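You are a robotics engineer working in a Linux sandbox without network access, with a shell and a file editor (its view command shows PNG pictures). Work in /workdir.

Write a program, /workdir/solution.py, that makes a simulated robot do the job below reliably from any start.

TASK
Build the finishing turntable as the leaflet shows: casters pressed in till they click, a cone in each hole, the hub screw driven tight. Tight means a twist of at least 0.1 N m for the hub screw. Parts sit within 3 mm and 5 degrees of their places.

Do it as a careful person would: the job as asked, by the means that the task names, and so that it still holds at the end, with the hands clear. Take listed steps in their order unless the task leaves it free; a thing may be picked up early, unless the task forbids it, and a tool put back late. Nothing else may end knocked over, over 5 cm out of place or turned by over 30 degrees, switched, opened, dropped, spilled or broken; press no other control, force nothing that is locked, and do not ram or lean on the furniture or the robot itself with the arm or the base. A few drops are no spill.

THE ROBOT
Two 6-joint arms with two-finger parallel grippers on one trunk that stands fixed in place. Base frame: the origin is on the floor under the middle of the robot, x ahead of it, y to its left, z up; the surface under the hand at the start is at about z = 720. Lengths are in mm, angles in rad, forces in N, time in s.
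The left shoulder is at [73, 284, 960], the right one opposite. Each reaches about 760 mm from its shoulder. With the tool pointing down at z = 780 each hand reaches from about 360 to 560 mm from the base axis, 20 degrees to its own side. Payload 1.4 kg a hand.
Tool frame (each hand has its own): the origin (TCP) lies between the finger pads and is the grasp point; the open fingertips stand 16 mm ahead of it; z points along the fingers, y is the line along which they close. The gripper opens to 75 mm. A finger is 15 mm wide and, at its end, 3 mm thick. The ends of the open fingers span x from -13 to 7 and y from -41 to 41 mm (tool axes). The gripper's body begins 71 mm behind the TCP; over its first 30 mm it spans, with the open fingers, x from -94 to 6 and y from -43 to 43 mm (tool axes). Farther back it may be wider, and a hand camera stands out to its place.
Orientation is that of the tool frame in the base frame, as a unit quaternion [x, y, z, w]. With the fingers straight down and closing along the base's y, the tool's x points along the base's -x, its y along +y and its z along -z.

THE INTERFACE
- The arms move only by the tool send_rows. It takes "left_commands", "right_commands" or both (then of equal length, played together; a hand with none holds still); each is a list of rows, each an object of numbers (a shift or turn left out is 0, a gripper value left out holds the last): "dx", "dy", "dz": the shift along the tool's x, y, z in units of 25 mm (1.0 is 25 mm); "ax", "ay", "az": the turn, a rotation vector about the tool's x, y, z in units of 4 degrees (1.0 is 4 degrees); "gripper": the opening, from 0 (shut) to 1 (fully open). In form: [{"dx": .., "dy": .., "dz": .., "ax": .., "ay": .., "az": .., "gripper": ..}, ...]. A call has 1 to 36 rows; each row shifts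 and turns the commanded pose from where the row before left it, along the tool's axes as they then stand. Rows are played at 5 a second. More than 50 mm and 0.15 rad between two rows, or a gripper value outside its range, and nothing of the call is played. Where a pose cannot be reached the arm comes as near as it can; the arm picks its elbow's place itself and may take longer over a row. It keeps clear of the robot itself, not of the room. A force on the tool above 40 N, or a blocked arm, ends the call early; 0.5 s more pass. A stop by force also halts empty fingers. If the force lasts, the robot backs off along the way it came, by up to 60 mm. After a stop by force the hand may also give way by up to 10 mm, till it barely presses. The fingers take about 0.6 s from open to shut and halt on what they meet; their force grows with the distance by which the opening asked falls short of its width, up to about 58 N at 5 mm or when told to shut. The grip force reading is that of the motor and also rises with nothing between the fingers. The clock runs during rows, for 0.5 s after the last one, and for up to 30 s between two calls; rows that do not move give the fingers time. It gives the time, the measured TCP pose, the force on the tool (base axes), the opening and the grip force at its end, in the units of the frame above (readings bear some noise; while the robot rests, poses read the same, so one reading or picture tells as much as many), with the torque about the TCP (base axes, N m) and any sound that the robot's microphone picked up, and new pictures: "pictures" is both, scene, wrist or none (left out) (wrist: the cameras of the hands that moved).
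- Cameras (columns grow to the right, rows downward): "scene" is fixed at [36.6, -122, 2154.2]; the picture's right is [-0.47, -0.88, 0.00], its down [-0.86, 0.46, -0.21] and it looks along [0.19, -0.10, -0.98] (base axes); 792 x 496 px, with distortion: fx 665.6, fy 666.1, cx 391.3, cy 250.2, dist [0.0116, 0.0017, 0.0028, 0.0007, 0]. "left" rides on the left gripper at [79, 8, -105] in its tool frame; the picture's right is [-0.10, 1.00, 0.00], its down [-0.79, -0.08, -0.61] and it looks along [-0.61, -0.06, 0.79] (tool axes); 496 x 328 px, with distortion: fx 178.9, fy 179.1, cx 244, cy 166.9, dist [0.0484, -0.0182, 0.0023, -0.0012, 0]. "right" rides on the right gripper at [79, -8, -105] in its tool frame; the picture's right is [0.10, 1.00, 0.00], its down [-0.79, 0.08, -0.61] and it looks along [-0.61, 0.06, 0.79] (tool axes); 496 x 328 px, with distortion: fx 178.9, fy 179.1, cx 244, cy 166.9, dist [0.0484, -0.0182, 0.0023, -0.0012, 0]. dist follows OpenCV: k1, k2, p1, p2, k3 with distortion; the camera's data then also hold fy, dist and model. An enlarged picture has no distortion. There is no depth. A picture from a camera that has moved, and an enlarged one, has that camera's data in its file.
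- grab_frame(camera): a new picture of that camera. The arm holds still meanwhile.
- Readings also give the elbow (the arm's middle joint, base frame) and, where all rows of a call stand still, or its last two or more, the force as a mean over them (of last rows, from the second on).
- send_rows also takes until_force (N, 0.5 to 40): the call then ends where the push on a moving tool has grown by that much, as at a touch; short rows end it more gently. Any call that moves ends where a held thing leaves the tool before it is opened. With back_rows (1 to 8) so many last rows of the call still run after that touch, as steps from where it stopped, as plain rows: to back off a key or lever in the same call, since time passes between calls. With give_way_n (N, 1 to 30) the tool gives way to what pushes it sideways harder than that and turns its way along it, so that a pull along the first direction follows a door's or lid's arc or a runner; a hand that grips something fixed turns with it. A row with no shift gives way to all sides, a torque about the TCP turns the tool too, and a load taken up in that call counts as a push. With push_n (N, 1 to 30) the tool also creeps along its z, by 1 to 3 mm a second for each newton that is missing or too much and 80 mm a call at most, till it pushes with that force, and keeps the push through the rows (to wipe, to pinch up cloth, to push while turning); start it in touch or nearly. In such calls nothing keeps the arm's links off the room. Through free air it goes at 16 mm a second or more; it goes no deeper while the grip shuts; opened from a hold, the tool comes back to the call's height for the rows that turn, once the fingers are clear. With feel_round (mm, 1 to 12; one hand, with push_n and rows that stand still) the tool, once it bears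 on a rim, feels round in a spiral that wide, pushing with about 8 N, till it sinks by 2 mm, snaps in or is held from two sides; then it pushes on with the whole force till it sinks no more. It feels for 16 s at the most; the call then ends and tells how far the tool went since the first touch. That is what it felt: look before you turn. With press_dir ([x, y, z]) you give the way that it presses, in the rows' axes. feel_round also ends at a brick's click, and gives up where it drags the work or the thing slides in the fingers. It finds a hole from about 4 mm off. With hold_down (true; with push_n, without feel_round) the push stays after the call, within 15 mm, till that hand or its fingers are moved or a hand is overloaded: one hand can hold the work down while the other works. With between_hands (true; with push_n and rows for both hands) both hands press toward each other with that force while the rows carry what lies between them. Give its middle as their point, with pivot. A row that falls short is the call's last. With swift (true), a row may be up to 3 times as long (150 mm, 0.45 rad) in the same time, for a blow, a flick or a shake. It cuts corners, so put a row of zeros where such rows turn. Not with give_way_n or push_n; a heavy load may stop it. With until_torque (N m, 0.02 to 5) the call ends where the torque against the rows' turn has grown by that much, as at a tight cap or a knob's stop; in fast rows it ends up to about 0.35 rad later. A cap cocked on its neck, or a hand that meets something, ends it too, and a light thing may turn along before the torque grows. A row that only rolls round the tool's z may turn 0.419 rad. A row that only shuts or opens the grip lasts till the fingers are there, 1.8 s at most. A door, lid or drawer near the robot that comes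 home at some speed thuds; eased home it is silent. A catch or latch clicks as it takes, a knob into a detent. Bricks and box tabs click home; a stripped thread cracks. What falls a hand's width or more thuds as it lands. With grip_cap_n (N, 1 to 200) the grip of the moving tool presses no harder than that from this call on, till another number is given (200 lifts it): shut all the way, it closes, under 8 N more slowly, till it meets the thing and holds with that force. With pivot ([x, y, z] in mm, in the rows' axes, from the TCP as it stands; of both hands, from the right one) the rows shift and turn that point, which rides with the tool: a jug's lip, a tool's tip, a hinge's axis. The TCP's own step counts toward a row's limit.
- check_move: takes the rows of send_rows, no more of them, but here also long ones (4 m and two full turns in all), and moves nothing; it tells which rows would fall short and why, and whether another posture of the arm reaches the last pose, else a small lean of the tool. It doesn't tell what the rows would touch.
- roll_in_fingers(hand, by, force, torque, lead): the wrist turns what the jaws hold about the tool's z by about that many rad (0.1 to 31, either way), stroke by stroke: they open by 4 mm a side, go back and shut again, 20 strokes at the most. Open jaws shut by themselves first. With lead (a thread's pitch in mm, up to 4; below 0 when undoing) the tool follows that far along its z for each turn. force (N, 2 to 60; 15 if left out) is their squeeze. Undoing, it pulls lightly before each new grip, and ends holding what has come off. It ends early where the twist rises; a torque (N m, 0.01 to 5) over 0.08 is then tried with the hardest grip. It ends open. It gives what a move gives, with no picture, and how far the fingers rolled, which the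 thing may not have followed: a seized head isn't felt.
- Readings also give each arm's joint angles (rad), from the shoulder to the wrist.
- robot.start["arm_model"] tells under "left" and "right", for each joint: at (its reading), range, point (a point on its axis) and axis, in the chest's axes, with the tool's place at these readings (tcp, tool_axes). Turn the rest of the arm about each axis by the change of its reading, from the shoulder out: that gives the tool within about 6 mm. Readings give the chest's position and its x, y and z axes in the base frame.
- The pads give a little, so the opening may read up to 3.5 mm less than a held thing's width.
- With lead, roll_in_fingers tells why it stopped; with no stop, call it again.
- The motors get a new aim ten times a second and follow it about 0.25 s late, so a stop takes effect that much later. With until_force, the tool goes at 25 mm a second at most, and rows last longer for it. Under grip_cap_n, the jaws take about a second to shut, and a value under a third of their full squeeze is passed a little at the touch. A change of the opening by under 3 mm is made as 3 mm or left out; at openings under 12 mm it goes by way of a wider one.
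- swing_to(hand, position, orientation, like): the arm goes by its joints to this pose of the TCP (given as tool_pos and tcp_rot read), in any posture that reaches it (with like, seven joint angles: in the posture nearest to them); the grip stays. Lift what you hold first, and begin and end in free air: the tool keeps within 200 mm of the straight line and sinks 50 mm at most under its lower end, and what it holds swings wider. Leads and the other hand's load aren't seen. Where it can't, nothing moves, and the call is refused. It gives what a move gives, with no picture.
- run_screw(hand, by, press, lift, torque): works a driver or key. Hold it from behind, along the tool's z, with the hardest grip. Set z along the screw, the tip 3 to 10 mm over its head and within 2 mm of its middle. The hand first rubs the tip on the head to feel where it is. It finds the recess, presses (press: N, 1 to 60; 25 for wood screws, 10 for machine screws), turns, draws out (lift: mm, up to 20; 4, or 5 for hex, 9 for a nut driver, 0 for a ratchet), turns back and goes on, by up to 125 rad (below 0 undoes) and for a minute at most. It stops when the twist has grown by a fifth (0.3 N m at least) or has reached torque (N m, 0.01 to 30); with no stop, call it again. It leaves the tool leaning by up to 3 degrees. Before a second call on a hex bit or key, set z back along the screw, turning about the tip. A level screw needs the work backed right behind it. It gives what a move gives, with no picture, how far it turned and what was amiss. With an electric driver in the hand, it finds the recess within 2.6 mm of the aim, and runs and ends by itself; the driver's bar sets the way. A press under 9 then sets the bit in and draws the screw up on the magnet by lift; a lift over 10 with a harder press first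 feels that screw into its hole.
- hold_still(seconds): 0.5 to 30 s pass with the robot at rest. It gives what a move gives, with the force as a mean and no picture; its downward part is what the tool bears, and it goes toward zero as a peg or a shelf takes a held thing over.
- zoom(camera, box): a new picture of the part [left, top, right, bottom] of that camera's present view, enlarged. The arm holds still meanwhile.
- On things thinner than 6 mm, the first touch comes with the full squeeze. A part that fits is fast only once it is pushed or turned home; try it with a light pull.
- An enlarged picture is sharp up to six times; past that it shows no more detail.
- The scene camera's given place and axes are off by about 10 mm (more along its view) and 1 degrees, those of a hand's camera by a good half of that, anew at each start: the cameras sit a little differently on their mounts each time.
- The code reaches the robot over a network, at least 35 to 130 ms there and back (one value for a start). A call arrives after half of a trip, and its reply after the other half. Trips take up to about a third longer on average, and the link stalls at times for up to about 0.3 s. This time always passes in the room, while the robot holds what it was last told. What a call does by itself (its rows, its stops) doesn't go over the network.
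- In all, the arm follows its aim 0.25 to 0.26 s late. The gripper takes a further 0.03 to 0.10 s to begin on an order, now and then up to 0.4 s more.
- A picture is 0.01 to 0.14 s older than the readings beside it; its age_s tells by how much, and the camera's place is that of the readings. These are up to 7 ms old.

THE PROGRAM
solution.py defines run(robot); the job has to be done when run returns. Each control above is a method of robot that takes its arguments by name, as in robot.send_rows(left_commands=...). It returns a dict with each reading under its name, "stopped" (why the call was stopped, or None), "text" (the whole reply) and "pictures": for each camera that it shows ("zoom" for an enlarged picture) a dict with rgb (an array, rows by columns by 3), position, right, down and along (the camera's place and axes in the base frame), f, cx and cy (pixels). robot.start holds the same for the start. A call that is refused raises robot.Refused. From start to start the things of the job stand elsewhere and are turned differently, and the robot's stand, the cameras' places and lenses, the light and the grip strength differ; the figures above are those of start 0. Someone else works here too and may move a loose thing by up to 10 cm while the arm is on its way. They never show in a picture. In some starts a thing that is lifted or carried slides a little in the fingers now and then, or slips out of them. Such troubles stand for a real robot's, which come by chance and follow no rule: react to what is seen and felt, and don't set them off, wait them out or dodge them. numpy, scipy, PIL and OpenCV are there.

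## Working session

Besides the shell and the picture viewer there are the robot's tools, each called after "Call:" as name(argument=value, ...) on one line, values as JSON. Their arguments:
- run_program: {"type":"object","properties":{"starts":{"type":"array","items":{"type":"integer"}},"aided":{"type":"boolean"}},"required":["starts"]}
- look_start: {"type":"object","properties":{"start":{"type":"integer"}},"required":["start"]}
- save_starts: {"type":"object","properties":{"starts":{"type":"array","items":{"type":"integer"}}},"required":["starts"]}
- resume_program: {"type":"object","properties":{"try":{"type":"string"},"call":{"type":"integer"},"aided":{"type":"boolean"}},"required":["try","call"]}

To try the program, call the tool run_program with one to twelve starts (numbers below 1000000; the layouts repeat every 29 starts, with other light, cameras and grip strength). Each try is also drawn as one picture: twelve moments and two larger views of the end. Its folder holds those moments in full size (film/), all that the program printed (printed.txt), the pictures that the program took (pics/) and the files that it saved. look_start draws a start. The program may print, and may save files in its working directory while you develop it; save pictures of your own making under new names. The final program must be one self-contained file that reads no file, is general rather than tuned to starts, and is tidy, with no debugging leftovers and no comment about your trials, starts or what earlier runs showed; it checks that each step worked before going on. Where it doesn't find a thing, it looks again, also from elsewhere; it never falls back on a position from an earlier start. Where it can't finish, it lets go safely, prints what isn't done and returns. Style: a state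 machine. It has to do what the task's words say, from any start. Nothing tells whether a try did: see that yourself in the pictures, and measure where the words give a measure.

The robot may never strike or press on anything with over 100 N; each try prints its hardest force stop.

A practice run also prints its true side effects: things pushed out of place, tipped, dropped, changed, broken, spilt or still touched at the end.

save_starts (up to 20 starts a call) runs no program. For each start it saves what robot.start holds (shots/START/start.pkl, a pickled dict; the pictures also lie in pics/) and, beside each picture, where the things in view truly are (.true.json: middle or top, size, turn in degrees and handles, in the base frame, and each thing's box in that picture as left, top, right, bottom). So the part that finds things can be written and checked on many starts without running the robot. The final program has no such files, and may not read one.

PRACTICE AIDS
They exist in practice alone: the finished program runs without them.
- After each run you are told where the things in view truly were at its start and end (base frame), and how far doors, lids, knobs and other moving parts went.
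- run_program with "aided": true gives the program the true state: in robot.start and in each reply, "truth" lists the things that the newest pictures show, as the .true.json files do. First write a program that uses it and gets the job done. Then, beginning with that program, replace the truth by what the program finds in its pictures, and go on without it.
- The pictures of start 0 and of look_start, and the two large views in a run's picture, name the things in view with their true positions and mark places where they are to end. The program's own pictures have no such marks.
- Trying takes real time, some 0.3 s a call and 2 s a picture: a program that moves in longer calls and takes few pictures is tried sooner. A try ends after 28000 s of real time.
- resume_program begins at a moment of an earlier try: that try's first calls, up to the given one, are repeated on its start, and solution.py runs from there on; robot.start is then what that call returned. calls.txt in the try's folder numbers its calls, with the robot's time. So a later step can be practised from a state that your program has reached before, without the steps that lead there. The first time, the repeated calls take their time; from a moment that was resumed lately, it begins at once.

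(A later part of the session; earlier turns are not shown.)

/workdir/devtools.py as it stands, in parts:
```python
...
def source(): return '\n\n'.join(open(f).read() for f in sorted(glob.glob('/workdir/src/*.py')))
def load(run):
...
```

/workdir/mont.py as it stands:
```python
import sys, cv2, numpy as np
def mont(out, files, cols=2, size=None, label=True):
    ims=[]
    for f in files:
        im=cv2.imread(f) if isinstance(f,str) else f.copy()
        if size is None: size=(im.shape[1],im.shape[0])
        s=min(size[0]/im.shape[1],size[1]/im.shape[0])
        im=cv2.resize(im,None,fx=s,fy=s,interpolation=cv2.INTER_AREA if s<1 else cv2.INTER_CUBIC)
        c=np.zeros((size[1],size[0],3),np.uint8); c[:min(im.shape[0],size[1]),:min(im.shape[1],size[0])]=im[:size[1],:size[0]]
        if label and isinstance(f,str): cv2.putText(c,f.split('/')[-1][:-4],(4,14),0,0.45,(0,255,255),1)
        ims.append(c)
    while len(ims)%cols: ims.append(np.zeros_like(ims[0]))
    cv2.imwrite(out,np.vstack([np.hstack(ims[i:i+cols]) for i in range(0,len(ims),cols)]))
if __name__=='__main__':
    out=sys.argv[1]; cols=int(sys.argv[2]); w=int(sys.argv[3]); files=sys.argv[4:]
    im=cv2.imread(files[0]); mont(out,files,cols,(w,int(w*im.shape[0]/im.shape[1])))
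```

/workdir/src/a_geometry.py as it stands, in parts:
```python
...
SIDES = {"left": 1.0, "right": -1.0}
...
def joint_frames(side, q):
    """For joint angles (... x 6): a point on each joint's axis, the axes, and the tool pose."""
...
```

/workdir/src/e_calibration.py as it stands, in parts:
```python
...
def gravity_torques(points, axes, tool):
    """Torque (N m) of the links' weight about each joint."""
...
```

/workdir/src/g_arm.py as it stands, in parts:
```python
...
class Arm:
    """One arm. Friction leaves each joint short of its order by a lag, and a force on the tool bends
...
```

```bash
cd /workdir && cat src/f_plates.py src/h_scene.py src/i_parts.py
```

```text
# ---------------------------------------------------------------- finding the wooden plates

def find_holes(view, height):
    """Dark round spots in wood, as rows of x, y and radius on a level plane."""
    red = view.smooth[..., 0]
    size = int(np.clip(26 * view.scale(view.at_height(view.size / 2, height)), 25, 121)) | 1
    around = cv2.morphologyEx(red, cv2.MORPH_CLOSE, np.ones((size, size), np.uint8))
    dark = ((red < 0.66 * around) & (around > 50) & (view.clear > 0)).astype(np.uint8)
    holes = []
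    for contour in cv2.findContours(dark, cv2.RETR_LIST, cv2.CHAIN_APPROX_NONE)[0]:
        if not 8 <= len(contour) <= 4 * size:
            continue
        rim = view.at_height(contour[:, 0], height)[:, :2]
        middle = (rim.min(0) + rim.max(0)) / 2
        radii = length(rim - middle)
        radius = radii.mean() + 0.5 / view.scale(np.r_[middle, height])
        if 2.5 < radius < 11.5 and radii.std() < 0.22 * radius:
            holes.append(np.r_[middle, radius])
    return np.array(holes).reshape(-1, 3)


def match_holes(plate, holes, least):
    """Ways to lay a plate's hole pattern on found holes: (pattern indices, found holes, heading, middle)."""
    found = holes[abs(holes[:, 2] / plate.hole_radius - 1) < 0.3]
    if not least <= len(found) <= 40:
        return []
    spots, pattern = found[:, 0] + 1j * found[:, 1], plate.holes[:, 0] + 1j * plate.holes[:, 1]
    i, j = np.triu_indices(len(spots), 1)
    a, b = np.nonzero(~np.eye(len(pattern), dtype=bool))
    factor = (spots[j] - spots[i])[:, None] / (pattern[b] - pattern[a])
    middle = spots[i][:, None] - factor * pattern[a]
    fits = abs(abs(factor) - 1) < 0.14
    factor, middle = factor[fits], middle[fits]
    gaps = abs((middle[:, None] + factor[:, None] * pattern)[..., None] - spots)
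    near = gaps.min(2) < 7.0
    matches = []
    for k in np.argsort(-(near * (1 - gaps.min(2) / 30)).sum(1)):
        if near[k].sum() < least or len(matches) == 3:
            break
        if all(abs(middle[k] - other[3]) > 20 for other in matches):
            matches.append((np.nonzero(near[k])[0], found[gaps[k].argmin(1)[near[k]]], np.angle(factor[k]), middle[k]))
    return matches


def find_plate(plate, view, holes, height, spread=(4.0, 15.0)):
    """The best fit of a plate whose underside is at about the given height, or None."""
    best = None
    prior = spread_matrix((spread[0], spread[0], 60), (100, 100, spread[1]))
    for indices, found, heading, middle in match_holes(plate, holes, 4):
        pixels = view.project(np.c_[found[:, :2], np.full(len(found), height + plate.thickness)])
        level = T = leaning([middle.real, middle.imag, height], np.degrees(heading), 0)
        points = np.array([plate.hole(index) for index in indices])
        for _ in range(4):
            gap = (pixels - view.project(carry(T, points))).ravel()
            J = np.array([(view.project(carry(nudged(T, 1e-4 * e), points)) - pixels).ravel() + gap
                          for e in np.eye(6)]).T / 1e-4
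            T = nudged(T, np.linalg.solve(J.T @ J + prior, J.T @ gap + prior @ step_between(T, level)))
        square = len(plate.half) == 2 and plate.half[0] == plate.half[1]
        for angle in (0, 60, 120) if square else (0,):
            start = T @ turn(2, np.radians(angle))
            fit = fit_pose(plate, start, [view], prior, (2.5, 1.5, 1.0), level @ turn(2, np.radians(angle)))
            if fit.in_sight > 0.45 and fit.support > 0.55 and (best is None or fit.support > best.support):
                best = fit
    return best


LEVEL = spread_matrix((0.05, 0.05, 30), (30, 30, 0.1))


def find_outline(plate, views, ignored, height, headings):
    """A plate's fit at the likeliest of some headings, told by its outline against the table, or None.
    The ignored cells of the coarse raster speak neither for nor against it."""
    seen, bare = from_above(views, height + plate.thickness, BARE)
    wooden = np.where((seen > 0.05) & ~ignored, 1 - 2 * bare, 0).astype(np.float32)
    span = COARSE.cell * np.arange(-34, 35)
    trials = []
    for heading in headings:
        depth = plate.distance(carry(turn(2, -np.radians(heading)), grid(span, span, plate.middle[:, 2]))).reshape(len(span), -1)
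        inside, around = depth < -2, (depth > 4) & (depth < 20)
        match = cv2.filter2D(wooden, -1, (inside / inside.sum() - around / around.sum()).astype(np.float32))
        cell = np.unravel_index(match.argmax(), match.shape)
        trials.append((match.max(), leaning([*(COARSE.LOW + COARSE.cell * np.array(cell)), height], heading, 0)))
    match, start = max(trials, key=lambda trial: trial[0])
    fits = [fit_pose(plate, start @ turn(2, angle), views, LEVEL, (8.0, 4.0, 2.0, 1.2)) for angle in (0, np.pi)]
    return max(fits, key=lambda fit: fit.support) if match > 0.7 else None


def find_driver(views):
    """The poses of the driver's block and of the driver standing in it, or None."""
    bars = []
    for view in views:
        maps = view.colours()
        beside_green = cv2.dilate((maps[..., GREEN] > 0.7).astype(np.uint8), disc(view.focal / 18))
        rows, columns = np.nonzero(maps[..., RED] * beside_green * view.clear)
        if len(rows) > 3:
            bars.append((view, view.at_height([np.median(columns), np.median(rows)], DRIVER.REST + DRIVER.BAR[:, 2].mean())))
    if not bars:
        return None
    views, bar = [view for view, _ in bars], np.median([point for _, point in bars], axis=0)
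    across = np.arange(-45, 46, 3.0)
    spots = grid(bar[0] + across, bar[1] + across, [TABLE], range(0, 180, 10))
    poses = leaning(spots[:, :3], spots[:, 3], 0)
    scores = np.zeros(len(poses))
    for heading in range(0, 180, 10):
        some = spots[:, 3] == heading
        scores[some] = sum(edge_score(BLOCK.edges(view, placed(poses[some][0], bar * [1, 1, 0] + [0, 0, TABLE])), poses[some], view, 3.0)
                           for view in views)
    block = fit_pose(BLOCK, poses[scores.argmax()], views, LEVEL, (5.0, 3.0, 1.5, 1.0))
    away = place(block.pose) - bar
    start = leaning([*place(block.pose)[:2], DRIVER.REST], np.degrees(np.arctan2(away[1], away[0])), 0)
    driver = fit_pose(DRIVER, start, views, spread_matrix((0.5, 0.5, 10), 0.5))
    return (block.pose, driver.pose) if block.support > 0.35 else None


def pin(view, shape, pose, others):
    """Shift a view's camera so that it shows a shape at its pose; other things help to find it."""
    across = np.arange(-7, 7.1, 0.7)
    moves = shift(*(grid(across, across, [0]) @ view.pose[:3, :3].T).T)
    scores = sum(edge_score(thing.edges(view, T), moves @ T, view, 0.8) for thing, T in [(shape, pose), *others])
    view.pose = inverse(moves[scores.argmax()]) @ view.pose
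    fit = fit_pose(shape, pose, [view], spread_matrix(1, (2, 2, 0.3), view.pose[:3, :3]), (2.0, 1.2, 0.8, 0.6))
    view.pose = shift(*(carry(pose, shape.middle) - carry(fit.pose, shape.middle))[0]) @ view.pose
    return fit.support


def find_bit(views, guess, span):
    """The pose of the driver's bit, up to a span (mm) off the guess, and how well the views bear it out."""
    lines = []
    for view in views:
        sight = unit((place(guess) - view.eye) * [1, 1, 0])
        poses = np.array([nudged(guess, np.r_[sight * np.radians(lean), np.cross([0, 0, offset], sight)])
                          for offset, lean in grid(np.arange(-span, span, 0.4), np.arange(-4, 4.1, 0.4))])
        start = poses[edge_score(SHAFT.edges(view, guess), poses, view, 0.6).argmax()]
        lines.append(fit_pose(SHAFT, start, [view], spread_matrix(1, (3, 3, 0.1)), (1.5, 1, 0.6)))
    information = spread_matrix(4, (10, 10, 0.01)) + sum(line.information for line in lines)
    pose = nudged(guess, np.linalg.solve(information, sum(line.information @ step_between(guess, line.pose) for line in lines)))
    poses = pose @ shift(z=np.arange(-span, span, 0.4))
    pose = poses[sum(edge_score(BIT.edges(view, pose), poses, view, 0.8) for view in views).argmax()]
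    pose = fit_pose(BIT, pose, views, spread_matrix(0.01, (0.01, 0.01, 2)), (1.5, 1, 0.6)).pose
    return pose, min(line.support for line in lines)
# ---------------------------------------------------------------- what lies where

class Thing:
    """A shape at a pose; the agreement tells how well the pictures bore it out."""

    def __init__(self, shape, pose, agreement=1.0):
        self.shape, self.pose, self.agreement = shape, pose, agreement

    @property
    def middle(self):
        return carry(self.pose, self.shape.middle)[0]

    def hulls(self):
        return self.shape.hulls(self.pose)

    def distance(self, points):
        return self.shape.distance(carry(inverse(self.pose), points))


class Seat(Thing):
    """A part's place on a plate. Its foot lies at a point of the plate's axes, and meets the rim of its
    hole that much higher (entry); so much of the seated part is out of sight (buried)."""

    def __init__(self, scene, shape, plate, foot, entry, buried=0.0):
        self.scene, self.shape, self.plate, self.foot, self.entry, self.buried = scene, shape, plate, foot, entry, buried

    @property
    def pose(self):
        return self.scene.fixtures[self.plate].pose @ shift(*self.foot)

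    def edges(self, view, T):
        edges = self.shape.edges(view, T)
        return edges[edges.points[:, 2] > self.buried - 0.1]


class Raster:
    """A square grid over the table; rows run along x and columns along y."""

    LOW, HIGH = np.array([100.0, -880.0]), np.array([900.0, 720.0])

    def __init__(self, cell):
        self.cell = cell
        self.shape = tuple(((self.HIGH - self.LOW) / cell).astype(int))

    def points(self, z):
        return grid(*[low + self.cell * np.arange(n) for low, n in zip(self.LOW, self.shape)], [z]).reshape(self.shape + (3,))

    def index(self, points):
        cells = np.clip(np.rint((points[..., :2] - self.LOW) / self.cell), 0, np.array(self.shape) - 1).astype(int)
        return cells[..., 0], cells[..., 1]

    def fill(self, image, points, value):
        corners = np.rint((points[:, 1::-1] - self.LOW[::-1]) / self.cell * 8).astype(np.int32)
        return cv2.fillConvexPoly(image, cv2.convexHull(corners), float(value), shift=3)

    def seen_from(self, view, image, z):
        """The image, laid out level at height z, as the view's camera would see it."""
        axes = np.array([[0, self.cell, self.LOW[0]], [self.cell, 0, self.LOW[1]], [0, 0, z]]) - np.outer(view.eye, [0, 0, 1])
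        lens = np.array([[view.focal, 0, view.centre[0]], [0, view.focal, view.centre[1]], [0, 0, 1]])
        return cv2.warpPerspective(image, lens @ view.pose[:3, :3].T @ axes, view.rgb.shape[1::-1], flags=cv2.INTER_NEAREST)


FINE, COARSE = Raster(1.0), Raster(4.0)


def disc(radius):
    return cv2.getStructuringElement(cv2.MORPH_ELLIPSE, (2 * int(round(radius)) + 1,) * 2)


def from_above(views, z, colour):
    """For each cell of the coarse raster at height z: how well it is seen, and the vote for a colour."""
    points = COARSE.points(z)
    seen, votes = np.zeros(COARSE.shape), np.zeros(COARSE.shape)
    for view in views:
        uv, scale = view.project(points), view.scale(points)
        weight = view.open_at(uv) * (scale < 50) * np.minimum(scale, 1.5) * unit(view.eye - points)[..., 2] ** 4
        seen += weight
        votes += weight * sample(view.colours()[..., colour].copy(), uv)
    return seen, votes / np.maximum(seen, 1e-9)


class Scene:
    """The wooden things and the driver (fixtures), the loose parts, and the parts already fitted."""

    SHELF, SHOULDER = ((-200, -600, 826), (184, 600, 915)), (60, 300, 60, 826, 1010)

    def __init__(self):
        self.fixtures, self.loose, self.fitted, self.arms = {}, [], [], {}
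        self.ground = np.full(FINE.shape, TABLE, np.float32)
        self.crowded, self.clutter = np.zeros(COARSE.shape, bool), np.full(COARSE.shape, TABLE)
        self.wall = Raster.LOW[1]

    def distance(self, points, skip=()):
        """How far points are from everything but the things to skip; exact only up to 50 mm."""
        nearest = np.minimum.reduce([points[..., 2] - self.clutter[COARSE.index(points)], points[..., 1] - self.wall,
                                     box_distance(points, *self.SHELF), pillar_distance(abs(points), *self.SHOULDER)])
        low, high = points.reshape(-1, 3).min(0), points.reshape(-1, 3).max(0)
        for thing in [*self.fixtures.values(), *self.loose, *self.fitted, *self.arms.values()]:
            middle, reach = thing.middle, thing.shape.extent + 50
            if thing not in skip and box_distance(middle, low, high) < reach:
                close = ((points - middle) ** 2).sum(-1) < reach ** 2
                nearest[close] = np.minimum(nearest[close], thing.distance(points[close]))
        return nearest

    def set_fixture(self, shape, pose):
        self.fixtures.setdefault(shape, Thing(shape, pose)).pose = pose
        self.lay_ground()

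    def remove(self, thing):
        self.loose = [part for part in self.loose if part is not thing]
        self.fixtures.pop(thing.shape, None)
        self.lay_ground()

    def lay_ground(self):
        """Lay out the heights at which parts can rest."""
        self.ground[:] = TABLE
        for thing in sorted(self.fixtures.values(), key=lambda thing: thing.middle[2]):
            thing.shape.emboss(self.ground, thing.pose)

    def covered(self, things, margin):
        """The cells of the coarse raster that lie under these things or within a margin of them."""
        mask = np.zeros(COARSE.shape, np.uint8)
        for hull in (hull for thing in things for hull in thing.hulls()):
            COARSE.fill(mask, hull, 1)
        return cv2.dilate(mask, disc(margin / COARSE.cell)) > 0

    def map_clutter(self, views):
        """Mark as crowded all that is neither table nor kit: the floor, the wall, the leaflet and other kits.
        The deeper in such a patch, the taller it may be."""
        seen, brown = from_above(views, TABLE + 5, BROWN)
        foreign = (((brown < 0.35) | (seen < 0.01)) & ~self.covered(self.fixtures.values(), 12)).astype(np.uint8)
        broad = cv2.morphologyEx(foreign, cv2.MORPH_OPEN, disc(6))
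        self.crowded = cv2.morphologyEx(broad, cv2.MORPH_CLOSE, disc(10)) > 0
        self.crowded &= ~self.covered(self.fixtures.values(), 12)
        near, far = COARSE.index(np.array([[290, 0], [560, 0]]))[0]
        standing = self.crowded.astype(np.uint8)
        standing[:near] = standing[near]
        depth = COARSE.cell * cv2.distanceTransform(standing, cv2.DIST_L2, 5)
        self.clutter = TABLE + np.minimum(45 * cv2.dilate(standing, disc(1)) + 2 * depth, 300)
        self.wall = COARSE.LOW[1] + COARSE.cell * np.median(standing[near:far].argmin(1)) - 75

    def has_room_near(self, point):
        return not self.crowded[COARSE.index(point + ring(70, 0, 8))].all()

    def free_spots(self, part, near, count):
        """Roomy spots on the table for a part, well spread, and the nearer to a point the better."""
        others = [thing for thing in [*self.fixtures.values(), *self.loose] if thing is not part]
        room = COARSE.cell * cv2.distanceTransform((~(self.crowded | self.covered(others, 0))).astype(np.uint8), cv2.DIST_L2, 5)
        points = COARSE.points(TABLE)
        spare = room - part.shape.extent
        fit = (spare > 0) & (points[..., 0] > 270) & (points[..., 0] < 600) & (abs(points[..., 1]) < 560)
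        points, merit = points[fit], (np.minimum(spare, 60) - 0.08 * length(points - near))[fit]
        spots = []
        while len(points) and len(spots) < count:
            spots.append(points[merit.argmax(), :2])
            apart = length(points[:, :2] - spots[-1]) > 90
            points, merit = points[apart], merit[apart]
        return np.array(spots).reshape(-1, 2)

    def ground_at(self, points):
        return self.ground[FINE.index(points)]

    def dropped(self, solid, spots):
        """Poses of a part let down onto the ground; a spot is its middle's x and y, its heading and its tilt."""
        poses = leaning(np.c_[spots[:, :2], np.zeros(len(spots))], spots[:, 2], spots[:, 3]) @ shift(z=-solid.height / 2)
        skin = carry(poses, solid.skin)
        poses[:, 2, 3] += (self.ground_at(skin) - skin[..., 2]).max(1)
        return poses

    def holes(self):
        plates = [thing for thing in self.fixtures.values() if isinstance(thing.shape, Plate)]
        spots = [carry(t.pose, np.array([(x, y, 0) for x, y, *_ in [*t.shape.holes, *t.shape.pillars]])) for t in plates]
        return np.concatenate(spots + [np.zeros((0, 3))])[:, :2]
# ---------------------------------------------------------------- finding the small parts

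class Evidence:
    """What one view says for and against a part at each pixel, given the fixtures."""

    ODD = WOOD + 1

    def __init__(self, view, scene):
        self.view = view
        plates = [thing for thing in scene.fixtures.values() if isinstance(thing.shape, Plate)]
        maps = view.colours([thing.hulls()[:1] for thing in plates])
        self.floor = np.full(view.rgb.shape[:2], TABLE, np.int16)
        for z in np.r_[np.arange(TABLE + 3, 800, 3), np.arange(800, min(view.eye[2] - 20, scene.ground.max()), 10)]:
            self.floor[FINE.seen_from(view, scene.ground, z) >= z] = z
        plain = np.maximum(maps[..., BARE], maps[..., WOOD] * (1 - maps[..., STEEL]) * (1 - maps[..., YELLOW]))
        self.votes = np.dstack([2 * maps - 1, 0.3 - 0.4 * plain]).astype(np.float16)
        self.free = view.clear.copy()
        self.free[:2], self.free[-2:], self.free[:, :2], self.free[:, -2:] = 0, 0, 0, 0
        for thing in scene.fixtures.values():
            self.explain(thing.hulls()[1:] if thing in plates else thing.hulls(), 2.0)
        for thing in scene.fitted:
            self.explain(thing.hulls())

    def explain(self, hulls, margin=1.0):
        """Pixels within these outlines no longer speak for or against another part."""
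        for hull in hulls:
            scale = self.view.scale(hull.mean(0))
            if scale < 50:
                self.free[cv2.dilate(self.view.paint(self.view.blank(), [hull]), disc(margin * scale)) > 0] = 0

    def sees(self, point, slack=0.0):
        uv = self.view.project(point)
        return bool(self.view.scale(point) < 50 and (uv > -slack).all() and (uv < self.view.size + slack).all())

    def worth(self, point):
        """How well this view shows a point."""
        column, row = np.clip(self.view.project(point), 0, self.view.size - 1).astype(int)
        shown = self.sees(point, -15 * self.view.scale(point)) and self.view.clear[row, column] and self.floor[row, column] < point[2] + 5
        return self.view.scale(point) * unit(self.view.eye - point)[2] * (1.0 if shown else 0.3)

    def weigh(self, solid, poses):
        """The area (mm2) that speaks for each of many poses less that against it, and the area that tells."""
        view = self.view
        eyes = carry(inverse(poses), view.eye[None])[:, 0]
        back = unit(eyes - solid.middle)
        facing = back @ solid.normals.T
        local = carry(inverse(view.pose) @ poses, solid.points)
        uv = local[..., :2] * (view.focal / np.maximum(local[..., 2:], 1)) + view.centre
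        column, row = np.moveaxis(np.clip(uv + 0.5, 0, view.size - 1).astype(int), -1, 0)
        height = poses[:, 2, :3] @ solid.points.T + poses[:, 2, 3:]
        weight = np.maximum(facing, 0) * solid.areas_seen(eyes) * self.free[row, column] * (height > self.floor[row, column] - 2)
        votes = self.votes[row, column, solid.colours]
        if solid.metal:
            mirrored = 2 * facing * (poses[:, 2, :3] @ solid.normals.T) - (poses[:, 2, :3] * back).sum(1)[:, None]
            dim, odd = (mirrored < 0.2) & (solid.colours != DARK), self.votes[row, column, self.ODD]
            votes = np.where(dim, np.maximum(odd, 0.5 * votes) / 0.4, np.maximum(votes, 2 * odd - 0.9))
            weight = weight * np.where(dim, 0.4, 1)
        return (weight * votes).sum(-1), weight.sum(-1)

    def seeds(self, colour):
        """Points on the ground under unexplained patches of a colour."""
        patches = ((self.votes[..., colour] > -0.2) & (self.free > 0)).astype(np.uint8)
        patches = cv2.morphologyEx(patches, cv2.MORPH_CLOSE, disc(1))
        count, labels, stats, middles = cv2.connectedComponentsWithStats(patches)
        for label in range(1, count):
            pixels = np.argwhere(labels == label)[:, ::-1] if stats[label, 4] >= 6 else None
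            if pixels is None:
                continue
            points = self.view.at_height(pixels, self.floor[labels == label][:, None] + 12)
            area = len(pixels) / self.view.scale(points.mean(0)) ** 2
            if 20 < area < 3500:
                cells = np.unique(np.rint((points - points.mean(0))[:, :2] / 30), axis=0, return_inverse=True)[1].ravel()
                for cell in np.nonzero(np.bincount(cells) > len(points) * min(150 / area, 0.3))[0]:
                    yield points[cells == cell].mean(0)

    def halo(self, thing):
        """The share of a part's surroundings that has the part's colour too."""
        scale = self.view.scale(thing.middle)
        inside = self.view.paint(self.view.blank(), thing.hulls())
        around = (cv2.dilate(inside, disc(6 * scale)) > cv2.dilate(inside, disc(2.5 * scale))) & (self.free > 0)
        return (self.votes[..., thing.shape.colour][around] > 0).sum(), around.sum()


class Guess(Thing):
    """A part's likeliest pose near a point. Its gain is the area that speaks for it, edges included,
    and its agreement that area's share of the whole."""

    RESTING, PROPPED = spread_matrix((0.3, 0.3, 15), (3, 3, 1)), spread_matrix(12, 3)

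    def __init__(self, solid, seed, eye, scene, evidence):
        evidence = sorted((e for e in evidence if e.sees(seed, 10)), key=lambda e: -e.worth(seed))
        self.shape, self.scene, self.evidence, self.gain, self.agreement = solid, scene, evidence[:4], 0.0, 0.0
        level = np.ptp(scene.ground_at(seed + np.r_[ring(solid.extent / 2, 0, 12), ring(0.8 * solid.extent, 0, 20)])) < 2
        tilts = solid.rests if level else sorted({*solid.rests, *range(20, 180, 28)})
        turns = np.concatenate([grid([0] if tilt % 180 == 0 else range(0, 360, 30), [tilt]) for tilt in tilts])
        holes = scene.holes()
        starts = [np.array([*hole, 0, 0]) for hole in holes[length(holes - seed[:2]) < 25]]
        starts += [self.centred(seed, eye, 0, 0, [[0, 0, solid.height]])]
        spots = np.array([self.centred(seed, eye, *turned, solid.bulk) for turned in turns] + starts)
        gains = self.rate(scene.dropped(solid, spots))[0]
        if gains.max() > 0:
            order = [k for k in np.argsort(-gains) if (gains[spots[:, 3] == spots[k, 3]] > gains[k]).sum() < 3]
            chosen = {*order[:6], *np.nonzero(spots[:, 3] % 180 == 0)[0]}
            self.gain, self.pose, self.edge_gain = max((self.polish(spots[k], level) for k in chosen), key=lambda trial: trial[0])
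            self.review()

    def centred(self, seed, eye, heading, tilt, mark):
        """The spot at which a part so turned has a mark (in its own axes) on the line from the eye to the seed."""
        pose = self.scene.dropped(self.shape, np.array([[*seed[:2], heading, tilt]]))[0]
        mark, middle = carry(pose, np.r_[mark, self.shape.middle])
        return np.r_[(seed + (eye - seed) * (mark - seed)[2] / (eye - seed)[2] + middle - mark)[:2], heading, tilt]

    def rate(self, poses):
        gain, area, total = np.zeros(len(poses)), np.zeros(len(poses)), 1e-9
        for evidence in self.evidence:
            weight = min(evidence.view.scale(place(poses[0])), 3.0)
            more, seen = evidence.weigh(self.shape, poses)
            gain, area, total = gain + weight * more, area + weight * seen, total + weight
        resting = abs(tilt_of(poses)[:, None] - self.shape.rests).min(1) < 2
        return (gain - np.where(resting, 0, 0.06) * area) / total, area / total

    def polish(self, spot, level):
        """Improve a spot by colour and then by edges; gives the gain, the pose and the edges' part of the gain."""
        moves = np.r_[np.zeros((1, 4)), np.diag([1, 1, 4, 0 if level else 3]), np.diag([-1, -1, -4, 0 if level else -3])]
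        for size in (4, 4, 4, 2, 2, 2, 1, 1, 1):
            gains = self.rate(self.scene.dropped(self.shape, spot + size * moves))[0]
            spot = spot + size * moves[gains.argmax()]
        prior = self.RESTING if spot[3] in self.shape.rests else self.PROPPED
        fit = fit_pose(self.shape, self.scene.dropped(self.shape, spot[None])[0], [e.view for e in self.evidence[:2]], prior,
                       (2.5, 1.5, 1.0))
        edge_gain = 5 * fit.count * (fit.support - 0.35)
        return self.rate(fit.pose[None])[0][0] + edge_gain, fit.pose, edge_gain

    def review(self):
        (gain,), (area,) = self.rate(self.pose[None])
        alike, around = np.sum([evidence.halo(self) for evidence in self.evidence] + [(0, 1)], 0)
        self.gain = gain + min(self.edge_gain, max(gain, 0)) - area * 1.5 * max(alike / around - 0.1, 0)
        self.agreement = self.gain / (area + 0.015 * self.shape.areas.sum())


def relocate(scene, part, view, span=9.0):
    """Fit a part anew in a view that may show it some millimetres off. Gives its pose, the share of it
    that is in sight, and how far that share agrees with the picture."""
    evidence, solid = Evidence(view, scene), part.shape
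    across = np.linspace(-span, span, 15)
    offsets = grid(across, across, [0]) @ view.pose[:3, :3].T
    poses = shift(*offsets.T) @ part.pose
    gain, area = evidence.weigh(solid, poses)
    whole = solid.areas.sum() / 4
    merit = gain / whole + edge_score(solid.edges(view, part.pose), poses, view, 1.0) - 0.1 * (length(offsets) / span) ** 2
    if np.median(area) < 0.25 * whole:
        return part.pose, 0.0, 1.0
    pose = fit_pose(solid, poses[merit.argmax()], [view], spread_matrix((1, 1, 8), (3, 3, 1.5)), (1.8, 1.2, 0.8, 0.6), part.pose).pose
    (gain,), (area,) = evidence.weigh(solid, pose[None])
    return pose, area / whole, gain / (area + 1)


def find_parts(scene, evidence, wanted, near, radius):
    """The parts that best explain the views, at most so many of each kind as wanted."""
    guesses, found = [], []
    for colour in {solid.colour for solid in wanted}:
        seeds = []
        for seed, eye in ((seed, e.view.eye) for e in evidence for seed in e.seeds(colour)):
            if length((seed - near)[:2]) < radius and not scene.crowded[COARSE.index(seed)] \
                    and all(length((seed - other)[:2]) > 9 for other in seeds):
                seeds.append(seed)
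                guesses += [Guess(solid, seed, eye, scene, evidence) for solid in wanted if solid.colour == colour]
    while True:
        guesses = [guess for guess in guesses
                   if guess.agreement > 0.15 and wanted[guess.shape] > sum(part.shape is guess.shape for part in found)]
        if not guesses:
            return found
        best = max(guesses, key=lambda guess: guess.gain * guess.agreement)
        found.append(best)
        for one in best.evidence:
            one.explain(best.hulls())
        guesses = [guess for guess in guesses if best.distance(guess.middle[None])[0] > 3]
        for guess in guesses:
            if length(guess.middle - best.middle) < 80:
                guess.review()
```

```bash
cd /workdir; for r in runs/029_*; do echo $r; grep END $r/out.txt | head -1; ls -l --time-style=full-iso $r | awk '{print $5,$7,$9}' | tr '\n' ';'; echo; done
```

```text
runs/029_start0
END t 1791 calls 1214 cpu 282 mem 320
  ;25640 00:00:00.000000000 calls.txt;4096 02:53:55.537741364 film;1669441 00:00:00.000000000 film.png;86513002 02:52:37.685744860 log.pkl;34559 02:52:37.685744860 out.txt;24576 02:52:37.644830718 pics;0 02:04:00.225875880 printed.txt;141918 02:03:59.654465020 solution.py;5450355 02:52:27.161745333 states.pkl;79120515 02:52:17.861745751 views.pkl;
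runs/029_start1
END t 7096 calls 5251 cpu 347 mem 319
  ;117585 00:00:00.000000000 calls.txt;4096 05:21:56.905342512 film;1568309 00:00:00.000000000 film.png;314994292 05:19:01.545350387 log.pkl;108103 05:19:01.545350387 out.txt;94208 05:19:01.514063486 pics;0 02:03:58.706331943 printed.txt;141918 02:03:58.122616599 solution.py;6172259 05:18:56.325350622 states.pkl;291939099 05:17:38.137354133 views.pkl;
runs/029_start3
END t 513 calls 372 cpu 119 mem 319
  ;7424 00:00:00.000000000 calls.txt;4096 02:18:42.205836272 film;1622104 00:00:00.000000000 film.png;29811192 02:18:20.001837269 log.pkl;15531 02:18:20.001837269 out.txt;12288 02:18:19.954788976 pics;0 02:03:59.496003226 printed.txt;141918 02:03:58.888305543 solution.py;3188114 02:18:14.965837495 states.pkl;25688636 02:17:59.093838208 views.pkl;
runs/029_start5
END t 7175 calls 5512 cpu 455 mem 319
  ;123734 00:00:00.000000000 calls.txt;4096 05:49:25.737268465 film;1653676 00:00:00.000000000 film.png;346512353 05:46:08.149277338 log.pkl;116778 05:46:08.153277338 out.txt;90112 05:46:08.106596266 pics;0 02:03:57.708876412 printed.txt;141918 02:03:57.044253574 solution.py;6728538 05:45:57.473277818 states.pkl;322492117 05:45:50.465278132 views.pkl;
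```

```bash
cd /workdir && python s.py 029_start1 | cut -c1-330 | head -60; cat devtools.py; cat snap.py; cat build.py; cat edit.py
```

```text
== 029_start1
#0 0s caster16:
#58 102s caster16: E[r1 10/10] T C[r1 10/10] I-------+ K"snap
#265 394s caster15: E !right arm was stopped: stopped in row ! R
#274 414s caster15: E[r1 0/0] T C[r1 0/0] I-+ K"snap
#338 510s caster14: E[r1 5/5] T C[r0 6/6] I+ K"snap
#394 606s caster13: E[r3 20/20] T C[r1 20/20] I---+ K"snap
#493 737s caster12: E[l4 25/25] T C[l2 26/26] I+ K"snap
#549 832s caster11: E[r1 0/0] T C[r0 1/1] I-+ K"snap
#616 929s sleeve10: E[l2 20/20] T C[l1 20/20] I-+ CH(0.7 0.1 0.74)
#687 1042s platter9: E[l2 20/20] T C[l1 20/20] I+ CH
#722 1110s cone8: E[r4 25/25] T C[r2 25/27] I--+ CH(1.0 0.1 0.72)
#811 1226s cone7: E[r3 20/20] T C[r1 20/19] I--+ CH(1.4 0.3 0.67)
#902 1348s cone6: E[r1 0/0] T C[r0 0/2] I-+ CH(1.1 0.8 0.41)
#966 1436s cone5: E[r1 0/0] T C[r1 0/1] I-+ CH(0.9 0.7 0.61)
#1023 1515s cone4: E[r3 20/20] T C[r1 21/21] I+ CH(1.0 0.4 0.75)
#1081 1601s cone3: E[r1 0/0] T C[r6 1/1] I- C[r13 1/0] I-------------- !cone didn't go into its seat! R C SD
#1460 2061s cone3: E S
#1471 2084s cone3: S
#1478 2094s cone3: S
#1484 2099s cone3: S
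#1490 2103s cone3: E[r1 0/0] T C[r1 1/3] I-------------- !cone didn't go into its seat! R C SD
#1887 2597s cone3: E[l4 8/30] T C[l7 8/29] C[l11 17/28] I-- C[l13 27/26] I-------------- !cone didn't go into its seat! R C SD
#2324 3160s cone3: E S
#2334 3173s cone3: E[l4 25/25] T C[l2 26/25] I-------------- !cone didn't go into its seat! R C SD
#2678 3606s cone3: E[l6 8/30] T C[l12 8/30] C[l13 17/30] I-------------- !cone didn't go into its seat! R C SD
#3043 4091s cone3: E[l4 13/25] T C[l4 13/25] I-------------- !cone didn't go into its seat! R C SD
#3481 4640s cone3: E[l4 8/30] T C[l14 8/28] I++-----+------ !cone didn't go into its seat! R C SD
#3876 5136s cone3: E[l3 13/25] T C[l2 12/26] I+ CH(0.8 0.6 0.38)
#3933 5227s washer2: E[l9 10/10] T C[l2 11/11] I+-+-+ CH !platter had moved! R CH(1.4 7.4 0.19) !washer doesn't sit in its place! E[r1 5/5] T C[r11 6/9] I-------------- !washer didn't go into its seat! R C SD
#4370 5799s washer2: E[r3 15/15] T !washer isn't under hand! R
#4389 5850s washer2: E[r4 20/20] T C[r2 19/19] I+ CH(0.8 0.1 0.80)
#4430 5930s screw1: E[l19 46/35] T C[l26 46/35] I-+--- C[l41 TAB81 36/45] SD
#4588 6152s screw1: E[l20 46/35] T C[l14 46/34] I- !left arm was stopped: stopped in row 4! R C[l46 TAB81 41/46] SD
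#4663 6268s screw1: E[l34 TAB81 1/1] T C[l39 TAB81 1/2] SD
#4699 6330s screw1: E[r24 41/40] T C[r2 41/31] I-------------+ !screw didn't go into its seat! R C !there is no place for held screw! R C[r2 29/29] I+ CH(0.5 1.1 0.63)
#5197 6969s 0: FETCH_DRIVER SEAT_BIT DRIVE"click RETURN_DRIVER FINAL_CHECK !The turntable is built.!
END t 7096 calls 5251 cpu 347 mem 319
import pickle, cv2, numpy as np, glob
from mont import mont
np.set_printoptions(precision=2,suppress=True,linewidth=200)
def source(): return '\n\n'.join(open(f).read() for f in sorted(glob.glob('/workdir/src/*.py')))
def load(run):
    out=[]
    with open(f'/workdir/runs/{run}/log.pkl','rb') as f:
        while True:
            try: n,k,r=pickle.load(f)
            except Exception: break
            if n!='start' and isinstance(r,dict):
                for p in r.get('pictures',{}).values(): p['rgb']=cv2.imdecode(p['rgb'],1)
            out.append((n,k,r))
    return out
def kept(run,View):
    out=[]
    with open(f'/workdir/runs/{run}/views.pkl','rb') as f:
        while True:
            try: t=pickle.load(f)
            except Exception: break
            p=dict(t[1],rgb=cv2.imdecode(t[1]['rgb'],1)); v=View(p,*t[2:6]); v.pose,v.tool=t[6:8]; v.tag=t[0]; v.more=t[8]; out.append(v)
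    return out
def replay(run,ns):
    "yields call index, hand, order, q, previous q, reply, kwargs while the command is known"
    g=lambda n: ns[n]; R=g('Rotation'); cmd={}; prev={}
    for i,(n,k,r) in enumerate(load(run)):
        if isinstance(r,str) or n=='start': continue
        hs=[]
        if n=='swing_to': h=k['hand']; cmd[h]=g('forward')(g('SIDES')[h],np.delete(k['like'],2)); hs=[h]
        if n=='run_screw': cmd.pop(k['hand'],None)
        if n=='send_rows':
            for h in g('SIDES'):
                if h+'_commands' in k and h in cmd:
                    if r['stopped'] or 'push_n' in k: del cmd[h]; continue
                    for row in k[h+'_commands']:
                        cmd[h]=cmd[h]@g('nudged')(np.eye(4),np.r_[np.radians([row.get(a,0)*4 for a in('ax','ay','az')]),[row.get(a,0)*25 for a in('dx','dy','dz')]])
                    hs.append(h)
        for h in hs:
            s=g('SIDES')[h]; q=g('joints_for')(s,g('read_pose')(r,h)); yield i,h,g('joints_for')(s,cmd[h]),q,prev.get(h,q),r,k; prev[h]=q
import sys
from devtools import *
exec(source()); exec(open('dev/rec.py').read()); exec(open('dev/job.py').read())
class FakeRobot:
    Refused=KeyError; n=t=0; truth=None
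def job_at(run,n,name=None):
    s=[s for s in snapshots(run) if s[0]>=n and name in (None,s[2])][0]; print('snapshot',s[:3]); return restore(s[3],FakeRobot())
def views(run,a,b=None):
    out=[]
    with open(f'/workdir/runs/{run}/views.pkl','rb') as f:
        while True:
            try: t=pickle.load(f)
            except Exception: break
            n=t[8].get('n',0)
            if n>(b or a): break
            if n>=a:
                p=dict(t[1],rgb=cv2.imdecode(t[1]['rgb'],1)); v=View(p,*t[2:6]); v.pose,v.tool=t[6:8]; v.tag=t[0]; v.more=t[8]; v.n=n; out.append(v)
    return out
def draw(v,things,k=1,col=(255,255,0)):
    im=cv2.resize(np.ascontiguousarray(v.rgb[...,::-1]),None,fx=k,fy=k)
    for t in things:
        if v.scale(t.middle)<50:
            for u in t.shape.edges(v,t.pose).seen(v,t.pose)[1]:
                if abs(u).max()<3000: cv2.circle(im,tuple(np.rint((u+.5)*k-.5).astype(int)),1,col,-1)
    cv2.putText(im,f'{v.n} {v.tag}',(4,22),0,.7,(0,255,255),2)
    return im
import sys,glob
from devtools import source
s=source()
if len(sys.argv)>1: s+='\n\n'+open('dev/rec.py').read()+''.join('\n\n'+open(f).read() for f in sys.argv[1:])
open('solution.py','w').write(s); compile(s,'solution.py','exec'); print(len(s.split('\n')),'lines')
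def sub(p,*pairs):
    p='/workdir/src/'+p if '/' not in p else p; s=open(p).read()
    for a,b in pairs:
        assert a in s,(p,a)
        s=s.replace(a,b)
    open(p,'w').write(s)
def between(p,a,b,new):
    p='/workdir/src/'+p if '/' not in p else p; s=open(p).read(); i=s.index(a); j=s.index(b,i+1) if b else len(s)
    open(p,'w').write(s[:i]+new+s[j:])
```

```bash
cd /workdir && cat t19.py | head -30; cat t26.py; cat dev/rec.py
```

```text
from devtools import *
exec(source())
def calls(run):
    "all moving calls with per-row orders"
    cmd={}; prev={}; out=[]
    with open(f'/workdir/runs/{run}/log.pkl','rb') as f:
        i=-1
        while True:
            try: n,k,r=pickle.load(f)
            except Exception: break
            i+=1
            if isinstance(r,str) or n=='start': continue
            if n=='swing_to': h=k['hand']; cmd[h]=forward(SIDES[h],np.delete(k['like'],2)); prev[h]=joints_for(SIDES[h],read_pose(r,h))
            if n=='send_rows':
                for h in SIDES:
                    if h+'_commands' in k and h in cmd:
                        if r['stopped']: del cmd[h]; continue
                        O=[cmd[h]]
                        for row in k[h+'_commands']:
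                            O.append(O[-1]@nudged(np.eye(4),np.r_[np.radians([row.get(a,0)*4 for a in('ax','ay','az')]),[row.get(a,0)*25 for a in('dx','dy','dz')]]))
                        cmd[h]=O[-1]; q=joints_for(SIDES[h],read_pose(r,h))
                        out.append(dict(i=i,h=h,O=joints_for(SIDES[h],np.array(O)),q0=prev[h],q=q,t=r['time_s'],J=np.delete(r[h+'_joint angles'],2),F=r[h+'_contact_force'],w=r[h+'_grip_width'])); prev[h]=q
    return out
if __name__=='__main__':
    D={r:calls(r) for r in ('029_start0','029_start1','029_start3','029_start5')}; pickle.dump(D,open('calls29.pkl','wb'))
from devtools import *
exec(source())
D=pickle.load(open('/workdir/calls29.pkl','rb'))
LIM={'029_start0':1050,'029_start1':1081,'029_start3':210,'029_start5':1265}
for k in (0,1,2,3,4):
    R=[]; U=[]
    for run,C in D.items():
        last={}
        for c in C:
            p=last.get(c['h']); last[c['h']]=c
            if c['i']>LIM[run] or c['J'][2]<1.1 or p is None or len(c['O'])!=5 or abs(c['O'][-1]-c['O'][-2]).max()>1e-6 or c['i']-p['i']>3: continue
            kick=c['O'][1]-c['O'][2]; q=p['J']; w=gravity_torques(*joint_frames(SIDES[c['h']],q)); st=-Arm.DROOP*w
            if abs(kick[k])<1e-3: U.append((abs(c['O'][0]-q-st)[k],abs(c['J']-q)[k])); continue
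            s=np.sign(kick[k]); lag=abs(kick[k])/0.3
            R.append(((c['O'][0]-q-st)[k]*s/lag,(c['O'][-1]-q-st)[k]*s*1e3,(c['J']-q)[k]*s*1e3,(c['O'][-1]-c['J']-st)[k]*s*1e3,lag*1e3))
    R=np.array(R); U=np.array(U)*1e3
    print('J',k+1,len(R),'lag %.1f'%np.median(R[:,4]),'unordered moves >3.5: %.2f'%(U[:,1]>3.5).mean(), 'of slack ones %.2f'%(U[U[:,0]<6,1]>3.5).mean())
    x=R[:,1]-R[:,4]
    for lo,hi in ((-9,0),(0,2),(2,4),(4,7),(7,11),(11,18),(18,60)):
        m=(x>lo)&(x<=hi)
        if m.sum()>3: print('    beyond lag',lo,hi,'n',m.sum(),'moved',np.percentile(R[m,2],[10,25,50,75,90]).round(),'gap-lag',np.percentile(R[m,3]-R[m,4],[10,50,90]).round())
# ---- development harness
import pickle as _pk, sys as _sys, time as _time, traceback as _tb
np.set_printoptions(precision=2, suppress=True, linewidth=200)
class Recorder:
    def __init__(s, robot):
        s._r = robot; s.Refused = robot.Refused; s.start = robot.start; s.n = 0; s.t = 0.0; s.truth = robot.start.get('truth')
        s._f = open('log.pkl', 'wb'); _pk.dump(('start', {}, robot.start), s._f)
    def __getattr__(s, name):
        fn = getattr(s._r, name)
        def call(**k):
            try: r = fn(**k)
            except s.Refused as e:
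                _pk.dump((name, k, str(e)), s._f); s._f.flush(); print('REFUSED', name, e); raise
            s.n += 1; s.t = r.get('time_s', s.t); s.last = r
            if 'truth' in r and r['truth']: s.truth = r['truth']
            d = dict(r)
            if 'pictures' in d: d['pictures'] = {c: dict(p, rgb=cv2.imencode('.png', p['rgb'])[1]) for c, p in r['pictures'].items()}
            _pk.dump((name, k, d), s._f); s._f.flush()
            return r
        return call
def extra(reply):
    keys=('time_s','left_','right_','chest','truth')
    return ' | '.join(l for l in reply['text'].split('\n') if not l.startswith(keys))
def keep(tag, view, **more):
    with open('views.pkl','ab') as f:
        _pk.dump((tag, dict(rgb=cv2.imencode('.png', view.rgb)[1], f=view.focal, cx=view.centre[0], cy=view.centre[1]), view.hand, view.q, view.play, view.opening, view.pose, view.tool, more), f)
def run(robot):
    _sys.stdout=open('out.txt','w',buffering=1)
    robot=Recorder(robot)
    try: go(robot)
    except Exception: _tb.print_exc(file=_sys.stdout)
```

```bash
cd /workdir && cat > t27.py <<'E'
from devtools import *
exec(source())
D=pickle.load(open('/workdir/calls29.pkl','rb'))
# does the reading change when a taut joint is slackened / reversed without passing the lag?
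for k in (0,3,4):
    R=[]
    for run,C in D.items():
        last={}
        for c in C:
            p=last.get(c['h']); last[c['h']]=c
            if p is None or c['i']-p['i']>3 or c['J'][2]<1.1: continue
            q=p['J']; st=-Arm.DROOP*gravity_torques(*joint_frames(SIDES[c['h']],q))
            g0=(c['O'][0]-q-st)[k]; g=(c['O'][1:]-q-st)[:,k]
            if abs(g0)>0.005 and abs(g).max()<0.003: R.append((c['J']-q)[k]*np.sign(g0)*1e3)
    R=np.array(R); print(k+1,len(R),np.unique(np.round(R/1.534),return_counts=True))
with open('runs/029_start3/log.pkl','rb') as f:
    for i in range(6):
        n,k,r=pickle.load(f)
        if n=='zoom': print([x for x in r if x!='truth']); print(r['text'][:600]); print({a:b for a,b in r['pictures']['zoom'].items() if a!='rgb'}); break
E
python t27.py; python t26.py
```

```text
1 156 (array([-8., -6., -5., -4., -3., -2., -1., -0.]), array([ 1,  3, 10,  1, 49, 19, 52, 21]))
4 186 (array([-12., -11.,  -9.,  -8.,  -7.,  -6.,  -5.,  -4.,  -3.,  -2.,  -1.,  -0.,   1.,   2.,   3.,   5.,   7.]), array([ 1,  1,  1,  1,  4,  1,  5,  2, 23, 14, 58, 61,  8,  1,  3,  1,  1]))
5 199 (array([-5., -4., -3., -2., -1.,  0.,  1.]), array([  1,   1,  20,  17, 102,  55,   3]))
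['stopped', 'text', '2.29 times; it has an f, cx and cy of its own', 'pictures']
2.29 times; it has an f, cx and cy of its own
{'position': array([ 225.5,  386.7, 1113.4]), 'right': array([ 0.1 ,  0.99, -0.01]), 'down': array([ 0.82, -0.08,  0.57]), 'along': array([ 0.56, -0.07, -0.82]), 'f': 410.0, 'cx': 491.0, 'cy': 378.4, 'age_s': 0.021}
J 1 36 lag 8.0 unordered moves >3.5: 0.01 of slack ones 0.00
    beyond lag -9 0 n 5 moved [0. 0. 0. 1. 3.] gap-lag [-3. -1. -0.]
    beyond lag 2 4 n 9 moved [2. 2. 3. 5. 6.] gap-lag [-4.  0.  1.]
    beyond lag 4 7 n 14 moved [2. 4. 5. 6. 7.] gap-lag [-2. -0.  3.]
J 2 521 lag 24.0 unordered moves >3.5: 0.02 of slack ones 0.00
    beyond lag -9 0 n 41 moved [0. 1. 2. 4. 5.] gap-lag [-7. -4. -2.]
    beyond lag 0 2 n 42 moved [0. 1. 2. 5. 7.] gap-lag [-6. -2.  1.]
    beyond lag 2 4 n 48 moved [0. 2. 2. 5. 7.] gap-lag [-4.  0.  3.]
    beyond lag 4 7 n 56 moved [ 0.  2.  5.  7. 10.] gap-lag [-5.  1.  5.]
    beyond lag 7 11 n 62 moved [ 0.  2.  4.  8. 10.] gap-lag [-2.  4.  9.]
    beyond lag 11 18 n 63 moved [ 0.  3.  8. 12. 17.] gap-lag [-1.  6. 13.]
    beyond lag 18 60 n 99 moved [ 0.  2. 17. 23. 36.] gap-lag [ 1.  8. 39.]
J 3 211 lag 12.9 unordered moves >3.5: 0.07 of slack ones 0.04
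    beyond lag -9 0 n 37 moved [0. 0. 0. 1. 4.] gap-lag [-8. -3. -0.]
    beyond lag 0 2 n 8 moved [ 0.  0. -0.  1.  3.] gap-lag [-2.  0.  2.]
    beyond lag 2 4 n 15 moved [ 0. -0.  0.  2.  4.] gap-lag [-2.  3.  4.]
    beyond lag 4 7 n 21 moved [0. 0. 0. 0. 7.] gap-lag [-1.  5.  7.]
    beyond lag 7 11 n 22 moved [ 0.  0. -0.  4.  7.] gap-lag [ 3.  8. 10.]
    beyond lag 11 18 n 31 moved [ 0. -0.  0.  3.  5.] gap-lag [ 8. 13. 15.]
J 4 527 lag 12.7 unordered moves >3.5: 0.08 of slack ones 0.07
    beyond lag -9 0 n 30 moved [-0.  0.  1.  5.  9.] gap-lag [-10.  -3.  -1.]
    beyond lag 0 2 n 30 moved [0. 0. 2. 5. 7.] gap-lag [-6. -2.  1.]
    beyond lag 2 4 n 42 moved [ 0.  1.  5.  9. 12.] gap-lag [-9. -2.  3.]
    beyond lag 4 7 n 72 moved [ 0.  2.  5.  8. 12.] gap-lag [-7.  1.  5.]
    beyond lag 7 11 n 53 moved [ 0.  3.  7. 10. 16.] gap-lag [-6.  2.  8.]
    beyond lag 11 18 n 95 moved [ 0.  3.  7. 14. 17.] gap-lag [-2.  7. 16.]
    beyond lag 18 60 n 109 moved [-0.  2. 12. 21. 29.] gap-lag [-1. 12. 33.]
J 5 219 lag 13.6 unordered moves >3.5: 0.03 of slack ones 0.00
    beyond lag -9 0 n 42 moved [0. 0. 2. 3. 5.] gap-lag [-7. -3. -1.]
    beyond lag 0 2 n 24 moved [0. 1. 2. 5. 6.] gap-lag [-5. -1.  1.]
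    beyond lag 2 4 n 20 moved [0. 0. 1. 2. 4.] gap-lag [-2.  1.  4.]
    beyond lag 4 7 n 24 moved [0. 2. 3. 7. 8.] gap-lag [-4.  2.  6.]
    beyond lag 7 11 n 29 moved [2. 2. 5. 6. 7.] gap-lag [0. 4. 8.]
    beyond lag 11 18 n 24 moved [ 0. -0. -0.  7.  9.] gap-lag [ 3. 12. 15.]
    beyond lag 18 60 n 7 moved [-0. -0.  2.  8. 16.] gap-lag [ 6. 18. 20.]
```

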